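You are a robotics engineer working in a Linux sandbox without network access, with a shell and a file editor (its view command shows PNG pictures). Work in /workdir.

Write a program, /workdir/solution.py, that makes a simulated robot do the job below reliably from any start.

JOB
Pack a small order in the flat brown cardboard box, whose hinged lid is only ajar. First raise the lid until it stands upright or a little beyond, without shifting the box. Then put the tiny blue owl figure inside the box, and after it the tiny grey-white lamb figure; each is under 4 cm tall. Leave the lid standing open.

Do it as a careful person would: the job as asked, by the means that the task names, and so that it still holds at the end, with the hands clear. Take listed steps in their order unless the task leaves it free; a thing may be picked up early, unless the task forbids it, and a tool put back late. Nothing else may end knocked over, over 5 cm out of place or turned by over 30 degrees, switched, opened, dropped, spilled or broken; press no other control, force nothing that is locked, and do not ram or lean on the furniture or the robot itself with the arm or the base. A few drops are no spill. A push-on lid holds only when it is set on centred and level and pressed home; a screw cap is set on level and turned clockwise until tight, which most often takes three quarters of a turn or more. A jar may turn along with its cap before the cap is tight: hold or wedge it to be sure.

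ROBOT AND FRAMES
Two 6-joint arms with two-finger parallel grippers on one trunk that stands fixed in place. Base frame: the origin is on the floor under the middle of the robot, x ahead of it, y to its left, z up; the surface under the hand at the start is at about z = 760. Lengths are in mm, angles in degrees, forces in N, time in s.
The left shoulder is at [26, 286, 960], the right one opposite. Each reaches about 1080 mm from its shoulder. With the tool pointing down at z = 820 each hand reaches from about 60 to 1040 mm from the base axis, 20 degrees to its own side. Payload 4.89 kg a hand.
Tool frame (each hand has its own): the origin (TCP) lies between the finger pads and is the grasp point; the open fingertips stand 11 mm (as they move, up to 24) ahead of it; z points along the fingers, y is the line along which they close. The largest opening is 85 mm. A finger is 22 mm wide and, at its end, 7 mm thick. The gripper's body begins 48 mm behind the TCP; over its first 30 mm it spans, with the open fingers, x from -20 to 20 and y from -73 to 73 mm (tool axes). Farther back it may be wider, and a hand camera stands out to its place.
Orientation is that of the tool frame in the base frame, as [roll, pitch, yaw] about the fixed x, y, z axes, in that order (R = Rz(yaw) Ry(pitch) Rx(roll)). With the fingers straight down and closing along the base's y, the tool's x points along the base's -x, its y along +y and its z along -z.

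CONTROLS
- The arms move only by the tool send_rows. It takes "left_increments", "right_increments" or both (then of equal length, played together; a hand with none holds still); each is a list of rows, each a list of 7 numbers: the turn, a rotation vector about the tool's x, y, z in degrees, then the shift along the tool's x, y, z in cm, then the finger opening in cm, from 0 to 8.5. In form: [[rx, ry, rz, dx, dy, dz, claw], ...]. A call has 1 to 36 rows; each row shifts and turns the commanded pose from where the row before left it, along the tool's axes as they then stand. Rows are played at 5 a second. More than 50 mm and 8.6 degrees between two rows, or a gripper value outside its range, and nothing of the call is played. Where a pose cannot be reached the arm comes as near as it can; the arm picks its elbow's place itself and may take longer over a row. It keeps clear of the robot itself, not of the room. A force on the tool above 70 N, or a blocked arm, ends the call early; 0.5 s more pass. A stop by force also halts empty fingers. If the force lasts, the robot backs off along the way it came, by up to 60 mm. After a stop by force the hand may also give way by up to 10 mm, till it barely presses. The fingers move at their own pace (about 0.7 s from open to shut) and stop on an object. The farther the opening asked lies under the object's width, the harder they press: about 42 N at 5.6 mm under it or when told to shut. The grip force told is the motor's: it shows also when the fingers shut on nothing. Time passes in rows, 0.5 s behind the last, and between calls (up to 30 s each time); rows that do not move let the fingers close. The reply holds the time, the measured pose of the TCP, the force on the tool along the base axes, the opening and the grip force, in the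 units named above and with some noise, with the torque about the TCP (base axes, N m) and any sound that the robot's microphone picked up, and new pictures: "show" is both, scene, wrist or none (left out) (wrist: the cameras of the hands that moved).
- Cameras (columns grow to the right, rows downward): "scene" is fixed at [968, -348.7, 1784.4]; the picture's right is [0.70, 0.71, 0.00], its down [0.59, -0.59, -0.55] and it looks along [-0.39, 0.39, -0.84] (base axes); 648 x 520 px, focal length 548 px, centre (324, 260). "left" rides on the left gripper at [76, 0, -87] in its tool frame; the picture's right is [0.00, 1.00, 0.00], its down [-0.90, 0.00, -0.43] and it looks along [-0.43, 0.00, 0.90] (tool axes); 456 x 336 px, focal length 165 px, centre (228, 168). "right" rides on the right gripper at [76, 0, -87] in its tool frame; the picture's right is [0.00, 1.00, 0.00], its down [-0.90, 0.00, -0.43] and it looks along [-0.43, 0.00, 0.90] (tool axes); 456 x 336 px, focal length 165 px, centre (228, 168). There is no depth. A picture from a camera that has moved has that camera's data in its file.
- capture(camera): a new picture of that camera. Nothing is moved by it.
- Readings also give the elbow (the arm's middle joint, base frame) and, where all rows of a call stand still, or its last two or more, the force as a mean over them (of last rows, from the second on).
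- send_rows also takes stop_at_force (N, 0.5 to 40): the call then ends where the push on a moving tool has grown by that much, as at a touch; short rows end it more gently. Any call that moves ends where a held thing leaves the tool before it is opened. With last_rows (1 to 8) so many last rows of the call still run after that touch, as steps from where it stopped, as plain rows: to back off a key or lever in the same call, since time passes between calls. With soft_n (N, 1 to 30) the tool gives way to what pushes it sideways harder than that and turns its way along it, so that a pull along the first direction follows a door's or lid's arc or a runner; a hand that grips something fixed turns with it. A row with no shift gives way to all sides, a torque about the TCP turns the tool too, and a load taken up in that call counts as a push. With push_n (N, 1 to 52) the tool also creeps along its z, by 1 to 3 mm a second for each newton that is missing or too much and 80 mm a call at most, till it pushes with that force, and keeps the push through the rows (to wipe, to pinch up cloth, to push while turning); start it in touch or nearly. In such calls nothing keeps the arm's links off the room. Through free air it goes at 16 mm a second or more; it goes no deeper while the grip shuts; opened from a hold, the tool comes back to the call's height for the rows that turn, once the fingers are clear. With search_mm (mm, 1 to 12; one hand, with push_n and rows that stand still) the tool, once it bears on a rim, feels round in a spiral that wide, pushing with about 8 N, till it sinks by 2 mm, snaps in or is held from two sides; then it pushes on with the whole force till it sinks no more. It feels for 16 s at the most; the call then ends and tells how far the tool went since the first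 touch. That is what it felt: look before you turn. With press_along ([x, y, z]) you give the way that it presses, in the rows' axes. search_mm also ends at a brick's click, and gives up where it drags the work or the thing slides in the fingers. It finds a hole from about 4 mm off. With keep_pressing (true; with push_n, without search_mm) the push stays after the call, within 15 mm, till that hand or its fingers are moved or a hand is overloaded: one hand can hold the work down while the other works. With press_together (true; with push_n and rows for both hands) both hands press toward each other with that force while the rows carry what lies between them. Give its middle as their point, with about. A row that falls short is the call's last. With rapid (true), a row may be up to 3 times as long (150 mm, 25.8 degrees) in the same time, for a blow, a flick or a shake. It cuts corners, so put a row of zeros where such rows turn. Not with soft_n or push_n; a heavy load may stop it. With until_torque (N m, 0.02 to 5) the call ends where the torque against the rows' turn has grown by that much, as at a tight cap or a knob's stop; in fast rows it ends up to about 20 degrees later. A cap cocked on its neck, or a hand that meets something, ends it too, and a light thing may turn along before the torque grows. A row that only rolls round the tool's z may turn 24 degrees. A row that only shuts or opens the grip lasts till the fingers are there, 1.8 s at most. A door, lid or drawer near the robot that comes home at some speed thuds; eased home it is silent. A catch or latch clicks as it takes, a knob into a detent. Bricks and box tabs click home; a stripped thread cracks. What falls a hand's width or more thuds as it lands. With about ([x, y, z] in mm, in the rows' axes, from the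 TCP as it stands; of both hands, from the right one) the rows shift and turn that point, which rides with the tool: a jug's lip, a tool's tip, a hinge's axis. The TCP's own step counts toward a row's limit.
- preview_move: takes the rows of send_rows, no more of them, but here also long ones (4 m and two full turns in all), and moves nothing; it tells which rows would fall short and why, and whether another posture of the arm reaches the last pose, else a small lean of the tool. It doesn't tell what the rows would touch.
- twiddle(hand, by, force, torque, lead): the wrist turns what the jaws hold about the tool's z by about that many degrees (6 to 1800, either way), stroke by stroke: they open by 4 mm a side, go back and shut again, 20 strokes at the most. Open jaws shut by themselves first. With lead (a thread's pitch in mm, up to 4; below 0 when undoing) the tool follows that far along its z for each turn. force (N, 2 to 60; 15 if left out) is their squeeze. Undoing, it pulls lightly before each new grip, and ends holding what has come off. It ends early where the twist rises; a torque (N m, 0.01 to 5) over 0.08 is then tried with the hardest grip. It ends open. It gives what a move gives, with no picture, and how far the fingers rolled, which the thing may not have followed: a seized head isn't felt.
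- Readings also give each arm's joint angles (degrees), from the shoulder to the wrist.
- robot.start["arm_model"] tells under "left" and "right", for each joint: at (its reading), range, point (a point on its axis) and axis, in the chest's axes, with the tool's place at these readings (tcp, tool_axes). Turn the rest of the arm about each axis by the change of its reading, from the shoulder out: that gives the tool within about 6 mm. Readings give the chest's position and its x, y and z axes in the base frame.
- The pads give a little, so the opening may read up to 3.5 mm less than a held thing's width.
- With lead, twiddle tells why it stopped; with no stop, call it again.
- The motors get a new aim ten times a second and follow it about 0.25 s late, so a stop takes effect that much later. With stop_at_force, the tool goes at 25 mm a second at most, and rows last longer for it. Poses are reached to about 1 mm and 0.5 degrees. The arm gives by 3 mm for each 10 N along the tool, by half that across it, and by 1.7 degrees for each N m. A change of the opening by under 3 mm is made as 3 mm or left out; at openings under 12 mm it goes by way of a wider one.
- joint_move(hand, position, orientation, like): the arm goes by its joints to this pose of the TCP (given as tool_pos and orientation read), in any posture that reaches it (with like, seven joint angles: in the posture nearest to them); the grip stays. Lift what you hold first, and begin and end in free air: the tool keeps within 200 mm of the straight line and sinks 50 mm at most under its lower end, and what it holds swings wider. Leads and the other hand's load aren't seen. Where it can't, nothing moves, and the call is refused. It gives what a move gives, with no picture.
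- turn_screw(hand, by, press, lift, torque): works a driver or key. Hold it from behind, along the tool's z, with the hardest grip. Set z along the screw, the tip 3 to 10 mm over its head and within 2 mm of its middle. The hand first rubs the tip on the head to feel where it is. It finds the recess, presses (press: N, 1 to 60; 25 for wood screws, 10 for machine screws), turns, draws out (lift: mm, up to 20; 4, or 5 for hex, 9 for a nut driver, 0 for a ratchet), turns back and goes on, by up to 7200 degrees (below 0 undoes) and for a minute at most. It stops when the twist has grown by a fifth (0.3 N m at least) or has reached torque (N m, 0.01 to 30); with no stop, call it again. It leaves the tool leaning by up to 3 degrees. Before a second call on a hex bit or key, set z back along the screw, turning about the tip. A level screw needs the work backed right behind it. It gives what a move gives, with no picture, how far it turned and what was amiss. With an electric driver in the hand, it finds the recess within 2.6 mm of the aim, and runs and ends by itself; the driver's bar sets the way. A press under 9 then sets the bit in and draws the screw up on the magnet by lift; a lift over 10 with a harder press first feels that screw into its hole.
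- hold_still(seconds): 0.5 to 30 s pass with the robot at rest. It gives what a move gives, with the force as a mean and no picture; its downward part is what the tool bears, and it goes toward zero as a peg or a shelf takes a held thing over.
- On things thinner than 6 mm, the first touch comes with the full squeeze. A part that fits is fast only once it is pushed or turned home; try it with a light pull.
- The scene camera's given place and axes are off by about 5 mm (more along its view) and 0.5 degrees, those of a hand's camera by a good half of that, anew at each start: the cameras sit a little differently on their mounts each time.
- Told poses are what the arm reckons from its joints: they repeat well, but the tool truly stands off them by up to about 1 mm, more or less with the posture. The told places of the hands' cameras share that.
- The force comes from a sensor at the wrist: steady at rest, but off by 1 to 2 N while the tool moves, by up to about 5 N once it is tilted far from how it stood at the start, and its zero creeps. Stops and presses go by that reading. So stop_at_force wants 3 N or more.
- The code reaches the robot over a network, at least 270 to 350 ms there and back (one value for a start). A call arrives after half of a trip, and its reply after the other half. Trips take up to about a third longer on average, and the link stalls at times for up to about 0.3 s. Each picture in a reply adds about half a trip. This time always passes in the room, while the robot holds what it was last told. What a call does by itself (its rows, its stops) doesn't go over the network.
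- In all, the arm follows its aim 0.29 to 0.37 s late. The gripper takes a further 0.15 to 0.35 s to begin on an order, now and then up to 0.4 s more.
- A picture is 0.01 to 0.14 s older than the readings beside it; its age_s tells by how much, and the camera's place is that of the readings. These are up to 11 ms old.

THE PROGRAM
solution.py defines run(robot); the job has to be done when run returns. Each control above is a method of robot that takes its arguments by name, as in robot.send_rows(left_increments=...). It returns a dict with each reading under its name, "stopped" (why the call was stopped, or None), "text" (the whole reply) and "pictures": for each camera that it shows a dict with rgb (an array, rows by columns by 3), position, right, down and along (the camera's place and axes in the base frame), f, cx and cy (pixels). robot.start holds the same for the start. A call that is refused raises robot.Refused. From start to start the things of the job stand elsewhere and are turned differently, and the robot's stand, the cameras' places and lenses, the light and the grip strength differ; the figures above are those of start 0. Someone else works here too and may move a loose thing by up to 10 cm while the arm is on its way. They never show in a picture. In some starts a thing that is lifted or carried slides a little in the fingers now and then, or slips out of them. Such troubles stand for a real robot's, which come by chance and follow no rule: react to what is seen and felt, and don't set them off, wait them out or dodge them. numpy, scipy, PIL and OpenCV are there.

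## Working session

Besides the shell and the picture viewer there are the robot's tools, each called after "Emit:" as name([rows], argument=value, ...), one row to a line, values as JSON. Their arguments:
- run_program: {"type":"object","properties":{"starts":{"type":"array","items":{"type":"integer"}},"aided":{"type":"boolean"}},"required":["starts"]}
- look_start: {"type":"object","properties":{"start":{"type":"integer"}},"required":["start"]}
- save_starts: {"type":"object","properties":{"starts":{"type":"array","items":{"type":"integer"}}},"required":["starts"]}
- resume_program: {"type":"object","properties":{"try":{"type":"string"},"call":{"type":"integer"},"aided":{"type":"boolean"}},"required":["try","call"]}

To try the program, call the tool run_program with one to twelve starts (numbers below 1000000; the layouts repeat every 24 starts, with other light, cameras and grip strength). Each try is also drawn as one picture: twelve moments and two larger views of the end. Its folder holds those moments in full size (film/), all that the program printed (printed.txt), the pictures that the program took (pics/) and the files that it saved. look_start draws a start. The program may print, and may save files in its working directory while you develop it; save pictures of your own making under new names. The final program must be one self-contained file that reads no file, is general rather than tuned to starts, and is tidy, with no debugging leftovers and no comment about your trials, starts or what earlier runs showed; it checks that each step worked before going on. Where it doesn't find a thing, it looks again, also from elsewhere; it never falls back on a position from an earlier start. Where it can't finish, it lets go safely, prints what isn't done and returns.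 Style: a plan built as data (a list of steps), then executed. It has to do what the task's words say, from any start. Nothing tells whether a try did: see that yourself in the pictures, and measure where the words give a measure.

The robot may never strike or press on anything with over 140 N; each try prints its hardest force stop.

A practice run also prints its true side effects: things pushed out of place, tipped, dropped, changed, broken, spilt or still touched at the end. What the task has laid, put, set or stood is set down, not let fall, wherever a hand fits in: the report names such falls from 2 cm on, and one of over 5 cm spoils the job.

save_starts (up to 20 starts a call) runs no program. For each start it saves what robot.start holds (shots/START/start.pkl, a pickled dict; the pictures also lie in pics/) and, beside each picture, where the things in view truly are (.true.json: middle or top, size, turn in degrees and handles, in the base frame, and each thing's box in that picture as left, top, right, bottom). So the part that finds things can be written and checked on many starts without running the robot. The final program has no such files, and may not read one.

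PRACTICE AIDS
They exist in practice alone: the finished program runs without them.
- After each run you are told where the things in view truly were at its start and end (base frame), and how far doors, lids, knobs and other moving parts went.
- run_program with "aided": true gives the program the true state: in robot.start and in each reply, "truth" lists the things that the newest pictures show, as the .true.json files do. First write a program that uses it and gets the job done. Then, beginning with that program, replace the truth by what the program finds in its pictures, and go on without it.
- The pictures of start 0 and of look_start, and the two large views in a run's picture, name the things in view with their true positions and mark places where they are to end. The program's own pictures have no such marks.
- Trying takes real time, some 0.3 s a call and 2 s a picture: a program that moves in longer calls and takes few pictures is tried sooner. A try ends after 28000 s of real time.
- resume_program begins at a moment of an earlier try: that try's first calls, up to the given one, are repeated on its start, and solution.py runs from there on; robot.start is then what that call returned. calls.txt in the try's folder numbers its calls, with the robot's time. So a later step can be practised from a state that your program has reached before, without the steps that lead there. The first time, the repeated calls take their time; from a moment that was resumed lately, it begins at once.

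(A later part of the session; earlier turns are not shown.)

```bash
cd /workdir && ls && ls runs | tail -30 && wc -l src/* && cat build.sh
```

```text
build.sh
dev
pics
runs
shots
solution.py
src
start0
007_start3
007_start31
008_start13
008_start4
008_start9
009_start34
009_start35
009_start36
009_start39
009_start40
009_start41
010_start42
010_start43
010_start44
010_start45
010_start46
010_start47
011_start49
011_start50
011_start51
011_start53
011_start55
011_start57
012_start52
012_start56
012_start61
013_start58
013_start59
013_start60
013_start62
   25 src/a_head.py
  311 src/b_geom.py
  150 src/c_rig.py
  207 src/d_box.py
  186 src/e_fig.py
  450 src/f_job.py
 1329 total
#!/bin/bash
cd /workdir; cat src/[a-f]_*.py > solution.py
for x in "$@"; do cat dev/$x.py >> solution.py; done
python -m pyflakes solution.py 2>/dev/null; python -c "import ast;ast.parse(open('solution.py').read())"; wc -l solution.py
```

```bash
cd /workdir && cat src/a_head.py src/b_geom.py src/c_rig.py
```

```text
"""Pack a small order: raise the mailer box's lid, then set the owl and the lamb inside.

Lengths are in mm and angles in degrees, in the robot's base frame.
"""
from copy import copy
from dataclasses import dataclass, replace
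from itertools import product
from typing import Callable

import cv2
import numpy as np
from scipy import ndimage
from scipy.sparse.csgraph import dijkstra
from scipy.spatial import cKDTree
from scipy.spatial.transform import Rotation

HANDS = ("left", "right")
TABLE = 760.0
UP = np.array([0.0, 0.0, 1.0])


class Trouble(Exception):
    """A step did not work out."""


# ---------------------------------------------------------------- geometry

def norm(v):
    return np.linalg.norm(v, axis=-1)


def unit(v):
    return v / norm(v)[..., None]


def dot(a, b):
    return np.sum(a * b, axis=-1)


def sin(a):
    return np.sin(np.radians(a))


def cos(a):
    return np.cos(np.radians(a))


def heading(azimuth):
    return np.stack([cos(azimuth), sin(azimuth), np.zeros_like(azimuth, float)], -1)


def azimuth_of(v):
    return np.degrees(np.arctan2(v[..., 1], v[..., 0]))


def grid(xs, ys, z):
    """Points at height z, by rows along x and columns along y."""
    return np.stack(np.broadcast_arrays(xs[:, None], ys[None, :], z), -1).astype(float)


def table_grid(step):
    """Points on the part of the table that the hands can reach."""
    return grid(np.arange(200, 1130, step), np.arange(-750, 750, step), TABLE)


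def tool_frame(azimuth, tilt, roll=0.0):
    """Fingers leaning from straight down toward azimuth; at roll 0 the camera is on top."""
    ahead = heading(azimuth)
    z = ahead * sin(tilt) - UP * cos(tilt)
    top = ahead * cos(tilt) + UP * sin(tilt)
    x = top * cos(roll) + np.cross(z, top) * sin(roll)
    return np.stack([x, np.cross(z, x), z], -1)


def turn_between(a, b):
    """The angle between orientations."""
    return np.degrees(np.arccos(np.clip((np.sum(a * b, axis=(-1, -2)) - 1) / 2, -1, 1)))


@dataclass(frozen=True)
class Block:
    """A solid cuboid that spans low..high along the given axes from origin."""
    origin: np.ndarray
    axes: np.ndarray
    low: tuple
    high: tuple

    def distance(self, points):
        local = (points - self.origin) @ self.axes
        out = np.maximum(self.low - local, local - self.high)
        return norm(np.maximum(out, 0)) + np.minimum(out.max(-1), 0)


STAND = (Block(np.zeros(3), np.eye(3), (-160, -570, 0), (160, 570, 800)),
         Block(np.zeros(3), np.eye(3), (-115, -30, 0), (-50, 30, 2000)))


@dataclass(frozen=True)
class Box:
    """The mailer box: its middle, the azimuth that its front faces, and the lid's angle."""
    x: float
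    y: float
    facing: float
    lid: float

    HALF_WIDTH, HALF_DEPTH, HEIGHT, WALL = 110.0, 85.0, 60.0, 6.0
    LID_LENGTH, TAB_END, TAB_HALF_WIDTH = 171.0, 196.0, 30.0
    FLAP_AT, FLAP_DEPTH, FLAP_HALF_WIDTH = 165.0, 26.0, 102.0
    FLOOR = TABLE + 2.0

    def frame(self):
        """The middle of the foot, with axes along the hinge, to the front and up."""
        axes = np.stack([heading(self.facing - 90), heading(self.facing), UP], -1)
        return np.array([self.x, self.y, TABLE]), axes

    def lid_frame(self):
        """The middle of the hinge, with axes along it, out to the tab and out of the lid's top."""
        origin, axes = self.frame()
        c, s = cos(self.lid), sin(self.lid)
        hinge = origin + axes @ [0, -self.HALF_DEPTH, self.HEIGHT + 1]
        return hinge, axes @ [[1, 0, 0], [0, c, -s], [0, s, c]]

    def walls(self):
        w, d, h, t = self.HALF_WIDTH, self.HALF_DEPTH, self.HEIGHT, self.WALL
        spans = [((-w, -d, 0), (w, t - d, h)), ((-w, d - t, 0), (w, d, h)),
                 ((-w, -d, 0), (t - w, d, h)), ((w - t, -d, 0), (w, d, h))]
        return [Block(*self.frame(), *span) for span in spans]

    def cover(self):
        """The lid with its flaps, and the tab."""
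        w, t = self.HALF_WIDTH, self.TAB_HALF_WIDTH
        return [Block(*self.lid_frame(), (-w, 0, -self.FLAP_DEPTH), (w, self.FLAP_AT + 2, 2)),
                Block(*self.lid_frame(), (-w, 0, -2), (w, self.LID_LENGTH, 2)),
                Block(*self.lid_frame(), (-t, 0, -2), (t, self.TAB_END, 2))]

    def blocks(self):
        return self.walls() + self.cover()

    def shift_from(self, other):
        """About how far the box's corners lie from where they do in another estimate."""
        turn = abs((self.facing - other.facing + 180) % 360 - 180)
        return np.hypot(self.x - other.x, self.y - other.y) + np.radians(turn) * self.HALF_WIDTH


# ---------------------------------------------------------------- arms

FINGER_TIP = 24.0
FINGER_HALF_WIDTH = 11.0
FINGER_THICKNESS = 7.0
HAND_CAMERA = np.array([76.0, 0.0, -87.0])
HAND_CAMERA_AXES = np.array([[0, 1, 0], [-0.9, 0, -0.43], [-0.43, 0, 0.9]]).T


def hand_balls(opening):
    """Balls (x, y, z, radius) in the tool frame that enclose the hand; the pads come first."""
    side, back = opening / 2, 13 * (opening / 85) ** 3
    pads = [(x, s * (side + 3.5), z - back, 6) for s in (-1, 1) for x in (-5, 5) for z in (18, 6, -6)]
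    links = [ball for s in (-1, 1) for ball in ((0, s * (side + 15), -22 - back, 17),
                                                (0, s * (side / 2 + 36), -48, 20), (0, s * 46, -74, 24))]
    body = [(0, 0, -68, 28), (0, 0, -100, 42), (-42, 0, -90, 27), (80, 0, -96, 22), (55, 0, -110, 16),
            (0, 0, -135, 42), (0, 0, -170, 46)]
    return np.array(pads + links + body, float)


def hand_room(p, R, opening, blocks):
    """The gap between the hand at these poses and the nearest of the blocks."""
    balls = hand_balls(opening)
    centres = p[..., None, :] + balls[:, :3] @ R.swapaxes(-1, -2)
    return np.min([(block.distance(centres) - balls[:, 3]).min(-1) for block in blocks], axis=0)


class Arm:
    """Closed-form kinematics of one arm in its elbow-up posture. Joint vectors may be stacked."""
    LOW = np.array([-150, -85, 24, -55, 25, -170])
    HIGH = np.array([150, 100, 156, 260, 155, 170])
    UPPER_OFFSET = 138.0
    # The links' balls: base and upper arm, forearm, wrist.
    RADII = np.array([70, 62] + [58] * 8 + [58] + [44] * 7 + [48] * 6, float)
    UPPER, FORE, WRIST = slice(0, 10), slice(10, 18), slice(18, 24)

    def __init__(self, hand, start):
        model = start["arm_model"][hand]
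        chest = np.array(start["chest position"])
        points, axes = np.array(model["point"]) + chest, np.array(model["axis"])
        self.hand = hand
        self.side = 1 if hand == "left" else -1
        self.base = points[0]
        self.upper = norm(np.cross(points[3] - points[0], axes[1]))
        self.fore = norm(np.cross(points[4] - points[3], axes[1]))
        self.offset = abs((points[5] - points[0]) @ axes[1])
        self.wrist = abs((points[6] - points[5]) @ axes[5])
        self.tool = abs((model["tcp"] + chest - points[5]) @ axes[6])

    def solve(self, p, R):
        """The joints that put the tool at p, R; NaN where that is beyond their comfortable range."""
        s, z = self.side, R[..., 2]
        centre = p - self.tool * z - self.base
        with np.errstate(invalid="ignore", divide="ignore"):
            swing = azimuth_of(centre) + s * np.degrees(np.arcsin(self.offset / norm(centre[..., :2])))
            ahead = heading(swing)
            inward = s * np.cross(ahead, UP)
            wrist = s * unit(np.cross(inward, z))
            end = centre - self.wrist * wrist
            u, v = dot(end, ahead), end[..., 2]
            bend = np.arccos((u * u + v * v - self.upper ** 2 - self.fore ** 2) / (2 * self.upper * self.fore))
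            lean = np.arctan2(u, v) - np.arctan2(self.fore * np.sin(bend), self.upper + self.fore * np.cos(bend))
            pitch = lean + bend + np.pi / 2 - np.arctan2(dot(wrist, ahead), wrist[..., 2])
            roll = np.arctan2(-s * dot(R[..., 1], wrist), -dot(R[..., 0], wrist))
            q = np.degrees(np.stack([-s * np.radians(swing), lean, bend, (pitch + 1.3) % (2 * np.pi) - 1.3,
                                     np.arccos(dot(z, inward)), roll], -1))
        q[~np.all((q >= self.LOW) & (q <= self.HIGH), -1)] = np.nan
        return q

    def chain(self, q):
        """The tool's pose at q, and the centres of the links' balls."""
        q = np.asarray(q, float)[..., None]
        swing, lean, bend, pitch, yaw, roll = (q[..., i, :] for i in range(6))
        s = self.side
        ahead = heading(-s * swing[..., 0])
        inward = s * np.cross(ahead, UP)

        def leaning(angle):
            return ahead * sin(angle) + UP * cos(angle)

        base = self.base + 0 * ahead
        elbow = base + self.upper * leaning(lean)
        end = elbow + self.fore * leaning(lean + bend)
        wrist = leaning(lean + bend - pitch + 90)
        knuckle = end + self.offset * inward
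        centre = knuckle + self.wrist * wrist
        z = inward * cos(yaw) + s * np.cross(wrist, inward) * sin(yaw)
        x = s * np.cross(z, wrist) * sin(roll) - wrist * cos(roll)
        balls = [base - 90 * UP, base]
        balls += [base + (elbow - base) * t + self.UPPER_OFFSET * inward for t in np.linspace(0, 1, 8)]
        balls += [elbow + (end - elbow) * t for t in np.linspace(0, 1, 8)]
        balls += [(end + knuckle) / 2, knuckle - 20 * wrist, knuckle + 40 * wrist,
                  centre - 20 * z, centre + 10 * z, centre + 40 * z]
        return centre + self.tool * z, np.stack([x, np.cross(z, x), z], -1), np.stack(balls, -2)

    def pose(self, q):
        return self.chain(q)[:2]

    def balls(self, q, opening):
        """Centres and radii of the balls of the links and then of the hand."""
        p, R, links = self.chain(q)
        hand = hand_balls(opening)
        centres = p[..., None, :] + np.einsum("...ij,kj->...ki", R, hand[:, :3])
        return np.concatenate([links, centres], -2), np.concatenate([self.RADII, hand[:, 3]])


def gaps(a, a_radii, b, b_radii):
    """The smallest gap between two sets of balls."""
    return (norm(a[..., :, None, :] - b[..., None, :, :]) - a_radii[:, None] - b_radii).min((-1, -2))


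@dataclass(frozen=True)
class Space:
    """What one arm has to stay clear of."""
    arm: Arm
    opening: float
    other: tuple
    blocks: tuple
    margin: float = 20.0
    headroom: float = 70.0

    LINK_HEADROOM, LINK_MARGIN, ROBOT_MARGIN = 70.0, 22.0, 30.0

    def slack(self, q):
        """The room left beyond the margins at q; below zero the pose won't do."""
        centres, radii = self.arm.balls(q, self.opening)
        is_link = np.arange(len(radii)) < len(Arm.RADII)
        moving = slice(3, None)
        room = centres[..., 2] - TABLE - np.where(is_link, self.LINK_HEADROOM, self.headroom)
        for block in self.blocks:
            room = np.minimum(room, block.distance(centres) - np.where(is_link, self.LINK_MARGIN, self.margin))
        for block in STAND:
            room = np.minimum(room, block.distance(centres) - self.ROBOT_MARGIN)
        wrist_on, hand = slice(Arm.WRIST.start, None), slice(Arm.WRIST.stop, None)
        own = np.minimum(
            gaps(centres[..., wrist_on, :], radii[wrist_on], centres[..., Arm.UPPER, :], radii[Arm.UPPER]),
            gaps(centres[..., hand, :], radii[hand], centres[..., Arm.FORE, :], radii[Arm.FORE]))
        robot = np.minimum(own, gaps(centres, radii, *self.other) - self.ROBOT_MARGIN) - self.ROBOT_MARGIN
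        return np.nan_to_num(np.minimum((room - radii)[..., moving].min(-1), robot), nan=-np.inf)

    def cheapest(self, options, costs):
        """The index of the cheapest option, a run of joint vectors, that is free all along; or None."""
        order = np.argsort(costs)[:np.isfinite(costs).sum()]
        for first in range(0, len(order), 50):
            batch = order[first:first + 50]
            free = self.slack(options[batch]).min(-1) >= 0
            if free.any():
                return batch[free.argmax()]
        return None

    def between(self, a, b, step=20.0):
        """Joint vectors from a to b, close enough that no part of the arm travels much over step."""
        probe = self.arm.balls(np.linspace(a, b, 5), self.opening)[0]
        travel = norm(np.diff(probe, axis=0)).sum(0).max()
        return np.linspace(a, b, int(travel / step) + 2)

    def route(self, start, goal, height_cost=0.0):
        """Joint vectors between which the arm moves freely from start to goal, or None."""
        least = min(0.0, self.slack(start), self.slack(goal)) - 1.0
        if not height_cost and self.slack(self.between(start, goal)).min() >= least:
            return [start, goal]
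        random = np.random.default_rng(0)
        for count, spread in ((300, 110.0), (900, 220.0)):
            share = random.uniform(-0.2, 1.2, (count, 1)).clip(0, 1)
            q = start + share * (goal - start)
            p, R = self.arm.pose(q + random.normal(0, spread / 20, q.shape))
            shift = random.normal(0, spread, p.shape) * random.uniform(0, 1.5, (count, 1))
            shift[:, 2] = abs(shift[:, 2]) * np.resize([0.15, 1], count)
            q = self.arm.solve(p + shift, R)
            nodes = np.vstack([start, goal, q[self.slack(q) >= 0]])
            p = self.arm.pose(nodes)[0]
            height = (p[:, 2, None] + p[:, 2]) / 2 - TABLE
            cost = (norm(p[:, None] - p) * (1 + height_cost * height)
                    + 2 * norm(nodes[:, None] - nodes) + 60)
            free = set()
            for _ in range(1500):
                total, before = dijkstra(cost, indices=1, return_predecessors=True)
                if np.isinf(total[0]):
                    break
                chain = [0]
                while chain[-1] != 1:
                    chain.append(before[chain[-1]])
                for a, b in zip(chain, chain[1:]):
                    if (a, b) not in free and self.slack(self.between(nodes[a], nodes[b])).min() < least:
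                        cost[a, b] = cost[b, a] = np.inf
                        break
                    free.add((a, b))
                else:
                    return list(nodes[chain])
        return None


# ---------------------------------------------------------------- the robot

class View:
    """A picture with its camera.

    tone holds, for each pixel, the logarithms of green, red/green and green/blue, less those of
    the table's wood in this camera. clear marks the pixels in which the robot does not show.
    """

    def __init__(self, camera, picture, balls, wood=None):
        self.camera = camera
        self.rgb = picture["rgb"]
        self.position = np.array(picture["position"], float)
        self.axes = np.stack([picture["right"], picture["down"], picture["along"]], -1)
        self.focal = picture["f"]
        self.centre = np.array([picture["cx"], picture["cy"]]) - 0.5
        self.clear = np.ones(self.rgb.shape[:2], np.float32)
        rays = self.rays(self.pixels())
        for centre, radius in zip(*balls):
            offset = centre - self.position
            if norm(offset) > radius + 15:
                self.clear *= rays @ offset < np.sqrt(offset @ offset - radius ** 2)
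        red, green, blue = cv2.split(np.log(cv2.GaussianBlur(self.rgb.astype(np.float32), (0, 0), 0.8) + 4))
        tone = cv2.merge([green, red - green, green - blue])
        if wood is None:
            seen = self.sample(tone * self.clear[..., None], self.project(table_grid(15.0))).reshape(-1, 3)
            wood = np.median(seen[(seen[:, 1] > 0.12) & (seen[:, 2] - seen[:, 1] > 0.1)], axis=0)
        self.wood = wood
        self.tone = tone - wood

    def shifted(self, offset):
        """The same picture, with its camera's place corrected."""
        view = copy(self)
        view.position = self.position + offset
        return view

    def pixels(self):
        return np.moveaxis(np.indices(self.clear.shape)[::-1], 0, -1)

    def project(self, points):
        local = (points - self.position) @ self.axes
        return self.centre + self.focal * local[..., :2] / np.maximum(local[..., 2:], 1.0)

    def rays(self, pixels):
        flat = (pixels - self.centre) / self.focal
        return unit(np.concatenate([flat, np.ones_like(flat[..., :1])], -1) @ self.axes.T)

    def at_height(self, pixels, z):
        rays = self.rays(pixels)
        return self.position + rays * (z - self.position[2]) / np.minimum(rays[..., 2:], -1e-3)

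    def pixel_size(self, points):
        """How many mm a pixel covers at these points."""
        return (points - self.position) @ self.axes[:, 2] / self.focal

    @staticmethod
    def sample(image, pixels):
        """The image's values at these pixels; zero outside it."""
        flat = pixels.reshape(-1, 2)
        spots = np.resize(flat, (len(flat) // 1024 + 1, 1024, 2)).astype(np.float32).clip(-9, 9999)
        values = cv2.remap(image, spots, None, cv2.INTER_LINEAR).reshape(-1, *image.shape[2:])
        return values[:len(flat)].reshape(pixels.shape[:-1] + image.shape[2:])


class Rig:
    """Moves the arms by poses and keeps the newest readings."""
    ROW_TURN = 7.5

    def __init__(self, robot):
        self.robot = robot
        self.reply = robot.start
        self.arms = {hand: Arm(hand, robot.start) for hand in HANDS}
        self.opening = {hand: 85.0 for hand in HANDS}
        self.home = {hand: self.joints(hand) for hand in HANDS}
        self.wood = {}
        self.scene_offset = np.zeros(3)
        self.first_views = {camera: self.view(camera, picture) for camera, picture in robot.start["pictures"].items()}
        self.wood = {camera: view.wood for camera, view in self.first_views.items()}

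    def joints(self, hand):
        return np.delete(self.reply[hand + "_joint angles"], 2)

    def pose(self, hand):
        turn = Rotation.from_euler("xyz", self.reply[hand + "_orientation"], degrees=True)
        return np.array(self.reply[hand + "_tool_pos"], float), turn.as_matrix()

    def width(self, hand):
        return self.reply[hand + "_width"]

    def balls(self, hand):
        return self.arms[hand].balls(self.joints(hand), min(self.width(hand), 85.0))

    def view(self, camera, picture):
        balls = [np.concatenate(part) for part in zip(*map(self.balls, HANDS))]
        view = View(camera, picture, balls, self.wood.get(camera))
        return view if camera in HANDS else view.shifted(self.scene_offset)

    def look(self, camera):
        return self.view(camera, self.robot.capture(camera=camera)["pictures"][camera])

    def follow(self, hand, poses, step=40.0, **options):
        """Goes through the poses in straight lines. Returns why the robot stopped early, if it did."""
        rows = []
        p, R = self.pose(hand)
        for goal_p, goal_R in poses:
            turn = Rotation.from_matrix(R.T @ goal_R).as_rotvec(degrees=True)
            count = int(max(norm(goal_p - p) / step, norm(turn) / self.ROW_TURN)) + 1
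            for _ in range(count):
                row = [*turn / count, *(goal_p - p) @ R / count / 10, self.opening[hand] / 10]
                rows.append([float(value) for value in row])
                R = R @ Rotation.from_rotvec(turn / count, degrees=True).as_matrix()
            p = goal_p
        for first in range(0, len(rows), 36):
            self.reply = self.robot.send_rows(**{hand + "_increments": rows[first:first + 36]}, **options)
            if self.reply["stopped"]:
                return self.reply["stopped"]
        return None

    def move(self, hand, poses, **options):
        """Like follow, where any stop is trouble."""
        stopped = self.follow(hand, poses, **options)
        if stopped:
            raise Trouble(f"the {hand} arm was stopped: {stopped}")

    def set_fingers(self, hand, opening):
        if opening != self.opening[hand]:
            self.opening[hand] = opening
            self.reply = self.robot.send_rows(**{hand + "_increments": [[0, 0, 0, 0, 0, 0, opening / 10]] * 2})

    def travel(self, space, goal, step=40.0, height_cost=0.0):
        """Takes the arm to the joints goal by a free route, with a pause at each corner."""
        arm = space.arm
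        if abs(self.joints(arm.hand) - goal).max() < 1:
            return
        route = space.route(self.joints(arm.hand), goal, height_cost)
        if route is None:
            raise Trouble(f"the {arm.hand} arm finds no free way")
        poses = []
        for a, b in zip(route, route[1:]):
            p, R = arm.pose(np.linspace(a, b, 30))
            effort = np.maximum(norm(np.diff(p, axis=0)) / step, turn_between(R[1:], R[:-1]) / self.ROW_TURN)
            effort = np.cumsum(np.r_[0, effort + 1e-6])
            marks = np.linspace(0, effort[-1], int(effort[-1] * 1.05) + 2)[1:]
            share = np.interp(marks, effort, np.linspace(0, 1, 30))
            poses += zip(*arm.pose(a + np.r_[share, 1][:, None] * (b - a)))
        self.move(arm.hand, poses, step=step * 1.1)
        if norm(self.pose(arm.hand)[0] - poses[-1][0]) > 12:
            raise Trouble(f"the {arm.hand} arm fell short of its goal")
```

```bash
cd /workdir && cat src/d_box.py src/e_fig.py
```

```text
# ---------------------------------------------------------------- seeing the box

def yellowness(tone):
    return tone[..., 2] - tone[..., 1]


def cardboard(view):
    """For each pixel, how like cardboard it is: as red as the wood, but less yellow."""
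    tone = cv2.GaussianBlur(view.tone, (0, 0), 1.0)
    return np.exp(-((yellowness(tone) + 0.15) / 0.085) ** 4 - (tone[..., 1] / 0.2) ** 4)


def box_panels(box):
    """The box's flat panels, each as a corner and two sides."""
    w, d, h = box.HALF_WIDTH, box.HALF_DEPTH - box.WALL / 2, box.HEIGHT
    tab, flap, side = box.TAB_HALF_WIDTH, box.FLAP_HALF_WIDTH, w - box.WALL / 2
    body = [[(-w, s * d, 0), (2 * w, 0, 0), (0, 0, h)] for s in (-1, 1)]
    body += [[(s * side, -d, 0), (0, 2 * d, 0), (0, 0, h)] for s in (-1, 1)]
    body += [[(-side, -d, 2), (2 * side, 0, 0), (0, 2 * d, 0)]]
    lid = [[(-w, 0, 0), (2 * w, 0, 0), (0, box.LID_LENGTH, 0)],
           [(-tab, box.LID_LENGTH, 0), (2 * tab, 0, 0), (0, box.TAB_END - box.LID_LENGTH, 0)],
           [(-flap, box.FLAP_AT, 0), (2 * flap, 0, 0), (0, 0, -box.FLAP_DEPTH)]]
    return np.concatenate([np.array(part) @ axes.T + np.outer([1, 0, 0], origin)
                           for part, (origin, axes) in ((body, box.frame()), (lid, box.lid_frame()))])


def box_edges(box):
    """Points along the box's edges, and the edges' directions there."""
    w, d, h = box.HALF_WIDTH, box.HALF_DEPTH, box.HEIGHT
    tab, flap, length = box.TAB_HALF_WIDTH, box.FLAP_HALF_WIDTH - 8, box.LID_LENGTH
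    corners = [(-w, -d), (w, -d), (w, d), (-w, d), (-w, -d)]
    body = [[(*corner, z) for corner in corners] for z in (0, h)]
    body += [[(*corner, 0), (*corner, h)] for corner in corners[:4]]
    lid = [[(-w, 0, 0), (-w, length, 0), (-tab, length, 0), (-tab, box.TAB_END, 0),
            (tab, box.TAB_END, 0), (tab, length, 0), (w, length, 0), (w, 0, 0)],
           [(-flap, box.FLAP_AT, -box.FLAP_DEPTH), (flap, box.FLAP_AT, -box.FLAP_DEPTH)]]
    points, directions = [], []
    for lines, (origin, axes) in ((body, box.frame()), (lid, box.lid_frame())):
        for line in map(np.array, lines):
            for a, b in zip(line, line[1:]):
                count = int(norm(b - a) / 7)
                points.append(origin + np.linspace(a, b, 2 * count + 1)[1::2] @ axes.T)
                directions += [axes @ unit(b - a)] * count
    return np.concatenate(points), np.array(directions)


def hidden_by(box, points, eye):
    """Which of the points the box's panels hide from the eye."""
    hidden = False
    for corner, a, b in box_panels(box):
        to_panel = np.linalg.inv([a, b, unit(np.cross(a, b))])
        near, far = (eye - corner) @ to_panel, (points - corner) @ to_panel
        crosses = (near[..., 2] * far[..., 2] < 0) & (abs(far[..., 2]) > 1.5)
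        share = near[..., 2] / np.where(crosses, near[..., 2] - far[..., 2], 1.0)
        hit = (near + (far - near) * share[..., None])[..., :2]
        hidden = hidden | crosses & np.all((hit > 0) & (hit < 1), -1)
    return hidden


def edge_strength(view, pixels, normals, reach):
    """How clearly, from 0 to 1, a cardboard edge runs through each pixel moved along its normal."""
    offsets = np.arange(-reach - 1.5, reach + 1.6, 0.5)
    spots = pixels[:, None] + offsets[:, None] * normals[:, None]
    along = normals[:, None, ::-1] * [1, -1]
    tone = np.mean([view.sample(view.tone, spots + k * along) for k in (-1.5, 0, 1.5)], axis=0)
    before, after = tone[:, :-6], tone[:, 6:]
    change = np.hypot((after - before)[..., 0] / 0.25, yellowness(after - before) / 0.08)
    brown = np.maximum(*(np.exp(-(yellowness(side) / 0.3 + 0.4) ** 4 - (side[..., 1] / 0.25) ** 4)
                         for side in (before, after)))
    clear = view.sample(view.clear, spots).min(1) > 0.99
    return offsets[3:-3], brown * change ** 2 / (1 + change ** 2), clear


@dataclass(frozen=True)
class Fit:
    """A box, the mean strength of the edges found on its outline, and the views with their cameras corrected."""
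    box: Box
    support: float
    views: list


def fit_box(box, views, reaches=(20, 14, 10, 7, 5, 4, 3), fit_lid=True):
    """Draws the box's outline onto the edges within each reach in turn. The cameras may sit a little off."""
    fields = ("x", "y", "facing", "lid")
    cameras = sorted({view.camera for view in views})
    play = np.concatenate([(0.3, 0.3, 0.6) if camera in HANDS else (1.2, 1.2, 1.2) for camera in cameras])
    mounts = np.zeros(len(play))
    slots = [3 * cameras.index(view.camera) + np.arange(3) for view in views]
    found = []
    for reach in reaches:
        points, directions = box_edges(box)
        nudged = [box_edges(replace(box, **{field: getattr(box, field) + 1}))[0] for field in fields]
        stiffness = np.diag(np.r_[0.05, 0.05, 0.2, 2.0 if fit_lid else 1e9, 0.05 / play ** 2])
        pull = -stiffness @ np.r_[np.zeros(4), mounts]
        found = []
        for view, slot in zip(views, slots):
            shift = view.axes @ mounts[slot]
            pixels = view.project(points + shift)
            along = view.project(points + shift + directions) - pixels
            normals = along[:, ::-1] * [1, -1] / (norm(along)[:, None] + 1e-9)
            size = max(np.median(view.pixel_size(points)), 0.6)
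            offsets, strength, clear = edge_strength(view, pixels, normals, max(round(reach / size), 2))
            use = clear & (norm(along) * size > 0.3) & ~hidden_by(box, points + shift, view.position)
            strength = strength[use]
            peaks = strength * (strength == ndimage.maximum_filter1d(strength, 5, axis=1))
            best = np.argmax(peaks * np.exp(-0.7 * (offsets / offsets[-1]) ** 2), axis=1)
            weight = peaks[np.arange(len(best)), best] ** 2 / (1 + (2 * offsets[best] / offsets[-1]) ** 2)
            moved = nudged + [points + axis for axis in view.axes.T]
            slopes = np.zeros((len(best), len(pull)))
            slopes[:, np.r_[:4, 4 + slot]] = np.stack(
                [dot(view.project(p + shift) - pixels, normals)[use] for p in moved], -1)
            stiffness += slopes.T * weight @ slopes
            pull += slopes.T * weight @ offsets[best]
            found += list(peaks[:, abs(offsets) <= max(1.5, 2.5 / size)].max(1))
        step = np.linalg.solve(stiffness, pull)
        box = replace(box, **{field: float(getattr(box, field) + change) for field, change in zip(fields, step)})
        mounts += step[4:]
    corrected = [view.shifted(-view.axes @ mounts[slot]) for view, slot in zip(views, slots)]
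    # The edges of a lid that is all but shut are the box's own, and prove nothing.
    return Fit(box, np.clip(box.lid / 15, 0, 1) * np.sum(found) / (len(found) + 10), corrected)


def coverage(box, view, likeness):
    """How much more cardboard than other things the box's silhouette covers, in units of the lid's area."""
    silhouette = np.zeros(likeness.shape, np.uint8)
    for corners in np.array([(1, 0, 0), (1, 1, 0), (1, 1, 1), (1, 0, 1)]) @ box_panels(box):
        cv2.fillConvexPoly(silhouette, np.int32(view.project(corners).clip(-9999, 9999).round()), 1)
    pixel = view.pixel_size(box.lid_frame()[0] + 80 * UP)
    return np.sum(silhouette * view.clear * (2 * likeness - 1)) * pixel ** 2 / (2 * box.HALF_WIDTH * box.LID_LENGTH)


def best_fit(expected, guesses, views, reaches, fit_lid=True):
    """Of the fits from these guesses, the one whose outline and silhouette match the views best.

    A close call goes to the expected box's lid angle.
    """
    images = [cardboard(view) for view in views]

    def merit(fit):
        covered = np.mean([coverage(fit.box, view, image) for view, image in zip(fit.views, images)])
        return fit.support + 2 * covered - 0.008 * min(abs(fit.box.lid - expected.lid), 10)

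    return max((fit_box(guess, views, reaches, fit_lid) for guess in guesses), key=merit)


def refit_box(box, views):
    """Like fit_box, but tries all lid angles, since the lid's edges are easily taken for each other."""
    fit = fit_box(box, views)
    fit = best_fit(box, [replace(fit.box, lid=lid) for lid in range(11, 116, 3)], fit.views, (6, 4, 3))
    return fit_box(fit.box, fit.views, (7, 5, 4, 3, 3))


def box_shift(box, views):
    """How far from where it is thought to be the views show the box."""
    shifts = [shift for shift in product(range(-100, 101, 25), repeat=2) if norm(shift) < 115]
    guesses = [replace(box, x=box.x + dx, y=box.y + dy) for dx, dy in shifts]
    return best_fit(box, guesses, views, (14, 9, 5, 4, 3), fit_lid=False).box.shift_from(box)


def box_guesses(views, lids, near=None):
    """Poses in which the box's panels fall on cardboard in all views, and its surroundings don't."""
    likeness = [np.dstack([cardboard(view) * view.clear, view.clear]) for view in views]

    def share(centres, shapes, unseen):
        seen = sum(view.sample(image, view.project(centres[..., None, :] + shape)).sum(-2)
                   for view, image, shape in zip(views, likeness, shapes))
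        return (seen[..., 0] + 8 * unseen) / (seen[..., 1] + 8)

    centres = table_grid(20.0)
    core = np.array(list(product((-55, 0, 55), (-55, 0, 55), (5, 55))))
    ring = 175 * heading(np.arange(0, 360, 15))
    score = share(centres, [core] * len(views), 0) - 0.7 * share(centres, [ring] * len(views), 1)
    if near is not None:
        score[norm(centres - near.frame()[0]) > 150] = -2
    peaks = (score == ndimage.maximum_filter(score, 9)) & (score > score.max() - 0.25)
    steps = np.arange(-50, 51, 10.0)
    inside = np.array(list(product([1], (0.04, 0.5, 0.96), (0.06, 0.5, 0.94))))
    guesses = []
    for centre in centres[peaks][np.argsort(-score[peaks])[:3]]:
        places = centre + grid(steps, steps, 0).reshape(-1, 3)
        for facing, lid in product(range(0, 360, 10), lids):
            box = Box(centre[0], centre[1], facing, lid)
            points, directions = (part[::4] for part in box_edges(box))
            around = []
            for view in views:
                rays = unit(points - view.position)
                aside = 14 * unit(np.cross(rays, directions))
                beside = np.concatenate([points + aside, points - aside])
                behind = view.position + 3 * (beside - view.position)
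                around.append(beside[~hidden_by(box, behind, view.position)] - centre)
            shape = (inside @ box_panels(box)).reshape(-1, 3) - centre
            fit = share(places, [shape] * len(views), 0) - share(places, around, 1)
            guesses.append((fit.max(), Box(*places[fit.argmax(), :2], facing, lid)))
    best = []
    for _, box in sorted(guesses, key=lambda guess: -guess[0]):
        if all(box.shift_from(other) > 35 or box.lid != other.lid for other in best):
            best.append(box)
    return best[:4 + 2 * len(lids)]


def find_box(views, lids, near=None):
    """The fit that the views support best; lids are rough angles to start from."""
    guesses = box_guesses(views, lids, near) + ([] if near is None else [near])
    fits = sorted((fit_box(guess, views) for guess in guesses), key=lambda fit: -fit.support)
    return max((refit_box(fit.box, views) for fit in fits[:4]), key=lambda fit: fit.support)


# ---------------------------------------------------------------- seeing the clutter

def smooth(image, sigma):
    return cv2.GaussianBlur(image, (0, 0), sigma)


def bare_wood(view):
    """For each pixel, how like the bare table it is."""
    return np.exp(-(view.tone[..., 1] / 0.1) ** 4 - (view.tone[..., 2] / 0.14) ** 4)


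def texture(view):
    """The picture's fine detail and colours, which the arm's moving shadow leaves alone, and its mask."""
    light = view.tone[..., 0]
    return np.dstack([2 * (light - smooth(light, 4.0)), view.tone[..., 1:], view.clear])


def surface_points(views, top):
    """For each view the points that it sees, by matching it with the others on level planes up to top.

    Where the match is in doubt, the point is NaN.
    """
    images = [texture(view) for view in views]
    corners = np.float32([[100, 100], [300, 100], [300, 200], [100, 200]])
    clouds = []
    for view, image in zip(views, images):
        drop = view.position[2] - TABLE
        heights = view.position[2] - 1 / np.linspace(1 / (drop + 20), 1 / (drop - top), 56)
        costs = []
        for z in heights:
            misfits = []
            for other, other_image in zip(views, images):
                if other is not view:
                    warp = cv2.getPerspectiveTransform(np.float32(other.project(view.at_height(corners, z))), corners)
                    seen = cv2.warpPerspective(other_image, warp, image.shape[1::-1])
                    misfit = np.minimum(cv2.transform(cv2.absdiff(seen, image), np.array([[1, 1, 1, 0]])), 0.6)
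                    misfits.append(smooth(np.where(seen[..., 3] > 0.99, misfit, 0.3), 2.0))
            costs.append((sum(misfits) - np.max(misfits, axis=0)) / (len(misfits) - 1))
        costs = np.array(costs)
        best = costs.argmin(0)
        inner = best.clip(1, len(heights) - 2)
        below, least, above = (np.take_along_axis(costs, inner[None] + k, 0)[0] for k in (-1, 0, 1))
        level = inner + ((below - above) / (below + above - 2 * least + 1e-6)).clip(-1, 1) / 2
        rival = np.where(abs(np.arange(len(heights))[:, None, None] - best) > 4, costs, 9).min(0)
        sure = (view.clear > 0) & (best == inner) & (least < 0.8 * rival - 0.005)
        z = np.where(sure, np.interp(level, np.arange(len(heights)), heights), np.nan)
        clouds.append(view.at_height(view.pixels(), z[..., None]))
    return clouds


def agreed_points(views, clouds, tolerance):
    """The points that another view has at the same place, without stray specks."""
    agreed = []
    for cloud in clouds:
        points = cloud[np.isfinite(cloud[..., 2])]
        votes = sum(norm(view.sample(np.float32(other), view.project(points).round()) - points) < tolerance
                    for view, other in zip(views, clouds) if other is not cloud)
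        agreed.append(points[votes > 0])
    points = np.concatenate(agreed)
    return points[cKDTree(points).query(points, [20])[0][:, 0] < tolerance]


class Clutter:
    """Things on the table, as posts that reach up to the given points."""
    CELL = 5.0

    def __init__(self, points=()):
        cells = np.unique(np.round(np.reshape(points, (-1, 3)) / self.CELL), axis=0) * self.CELL
        posts = np.concatenate([cells - drop * UP for drop in np.arange(0, 300, self.CELL)])
        self.tree = cKDTree(np.unique(posts[posts[:, 2] > TABLE], axis=0))

    def distance(self, points):
        return self.tree.query(np.nan_to_num(points), distance_upper_bound=120)[0]


# ---------------------------------------------------------------- seeing the figures

@dataclass(frozen=True)
class Figure:
    """A small figure: its size, and its colours, each as a weight, a tone (see View) and that tone's spread."""
    name: str
    height: float
    width: float
    colours: tuple

    def likeness(self, view):
        return np.max([weight * np.exp(-np.sum(np.float32((view.tone - tone) / spread) ** 4, -1))
                       for weight, tone, spread in self.colours], axis=0)

    def outline(self, view, centres, axis, scale, count):
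        """Pixels round the figure's outline at these centres, with its thickness scaled."""
        middle = view.project(centres)
        rays = unit(centres - view.position)
        right = unit(np.cross(view.axes[:, 1], rays))
        across = np.stack([right, np.cross(rays, right)], -2)
        slopes = view.project(centres[..., None, :] + across) - middle[..., None, :]
        spine = (across @ axis * (self.height - self.width) / 2)[..., None, :]
        normals = heading(np.arange(count) * 360 / count)[:, :2]
        offsets = np.tanh(dot(normals, spine))[..., None] * spine + normals * scale * self.width / 2
        return middle[..., None, :] + offsets @ slopes

    def match(self, views, images, centres, axis=UP, gap=2.5, box=None):
        """How well, up to 1, the figure at each centre covers a patch of likeness in the views that see it."""
        total, count = 0.0, 0.0
        for view, image in zip(views, images):
            middle = view.project(centres)
            core = view.sample(image, self.outline(view, centres, axis, 0.6, 8)).mean(-1)
            ring = self.outline(view, centres, axis, gap, 16).clip(0, np.array(image.shape[::-1]) - 1)
            ring = np.sort(view.sample(image, ring), -1)
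            seen = view.sample(view.clear, middle)
            if box:
                seen = seen * ~hidden_by(box, centres, view.position)
            spill = (ring[..., -4:].mean(-1) + ring.mean(-1)) / 2
            total += seen * (0.75 * core + 0.25 * view.sample(image, middle) - spill)
            count += seen
        return total / np.maximum(count, min(len(views), 2))


OWL = Figure("owl", 34.0, 17.5, ((1.0, (-0.45, -0.53, -0.84), (0.9, 0.15, 0.2)),      # blue
                                 (0.6, (-0.2, -0.42, -0.7), (0.9, 0.1, 0.12))))       # blue with white
LAMB = Figure("lamb", 38.0, 19.5, ((1.0, (-0.05, -0.22, -0.48), (0.85, 0.11, 0.12)),  # grey
                                   (0.5, (-0.3, 0.15, -0.5), (0.7, 0.35, 0.1))))      # red trim


def spots(figure, views, places, box, before=None):
    """The centres above these places that look like the figure, each with its score, the best first.

    Those on bare wood score higher, and so do those that have changed since the view before.
    """
    images = [figure.likeness(view) for view in views]
    centres = places + np.array([8.0, 18.0, 30.0])[:, None, None, None] * UP
    scores = figure.match(views, images, centres, box=box)
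    if before:
        change = smooth(views[0].tone - before.tone, 1.0) * before.clear[..., None] / (0.3, 0.1, 0.1)
        fresh = np.sqrt(images[0]) * np.tanh(norm(change) ** 2).astype(np.float32)
        scores += 1.5 * figure.match(views[:1], [fresh], centres, box=box)
    peaks = (scores == ndimage.maximum_filter(scores, (5, 11, 11))) & (scores > 0.2)
    centres, scores = centres[peaks], scores[peaks]
    for view in views:
        scores += 0.3 * view.sample(bare_wood(view), figure.outline(view, centres, UP, 2.5, 16)).mean(-1) / len(views)
    return sorted(zip(centres, scores), key=lambda spot: -spot[1])


def fit_figure(figure, views, near, box, axes=None, lift=np.arange(4.0, 56.0, 3.0)):
    """The centre and long axis with which the figure, standing or lying, fits the views best; and how well."""
    images = [smooth(figure.likeness(view), 1.5 / view.pixel_size(near)) for view in views]
    axes = [UP, *heading(np.arange(0, 180, 15))] if axes is None else axes
    steps = np.arange(-30.0, 31.0, 3.0)
    centres = np.array(list(product(near[0] + steps, near[1] + steps, TABLE + lift)))
    rough = centres[figure.match(views, images, centres, box=box).argmax()]
    steps = np.arange(-7.5, 8.0, 1.5)
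    centres = rough + np.array(list(product(steps, steps, 1.5 * steps if len(lift) > 1 else [0])))
    scores = np.array([figure.match(views, images, centres, axis, 1.5, box) for axis in axes])
    best = scores.max(1).argmax()
    weights = np.exp((scores[best] - scores.max()) / 0.02)
    return weights @ centres / weights.sum(), axes[best], scores.max()


@dataclass(frozen=True)
class Sighting:
    """A figure seen from close by, the height of what it rests on, and the things round it."""
    centre: np.ndarray
    axis: np.ndarray
    score: float
    level: float
    around: Clutter


def examine(figure, views, near, box):
    """The figure as the close views show it; its score is zero where it is only a flat patch."""
    centre, axis, score = fit_figure(figure, views, near, box)
    points = agreed_points(views, surface_points(views, 85.0), 4.0)
    points = points[norm((points - centre)[:, :2]) < 140]
    on_table = (abs(points[:, 2] - TABLE) < 12) & (views[0].sample(bare_wood(views[0]), views[0].project(points)) > 0.5)
    camera_error = (np.median(points[on_table, 2]) - TABLE) * UP if on_table.sum() > 300 else 0 * UP
    centre, points = centre - camera_error, points - camera_error
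    spine = (figure.height - figure.width) / 2
    offsets = points - centre
    apart = norm((offsets - np.clip(offsets @ axis, -spine, spine)[:, None] * axis)[:, :2]) - figure.width / 2
    ground = np.percentile(np.r_[points[(apart > 5) & (apart < 25), 2], TABLE], 35)
    level = max(TABLE, min(ground, centre[2] - figure.width / 2 - spine * axis[2]))
    top = points[apart < -2, 2]
    solid = centre[2] - ground > 0.25 * figure.width and (len(top) < 40 or np.percentile(top, 85) - ground > 8)
    return Sighting(centre, axis, score * solid, level, Clutter(points[(apart > 8) & (points[:, 2] > level + 9)]))
```

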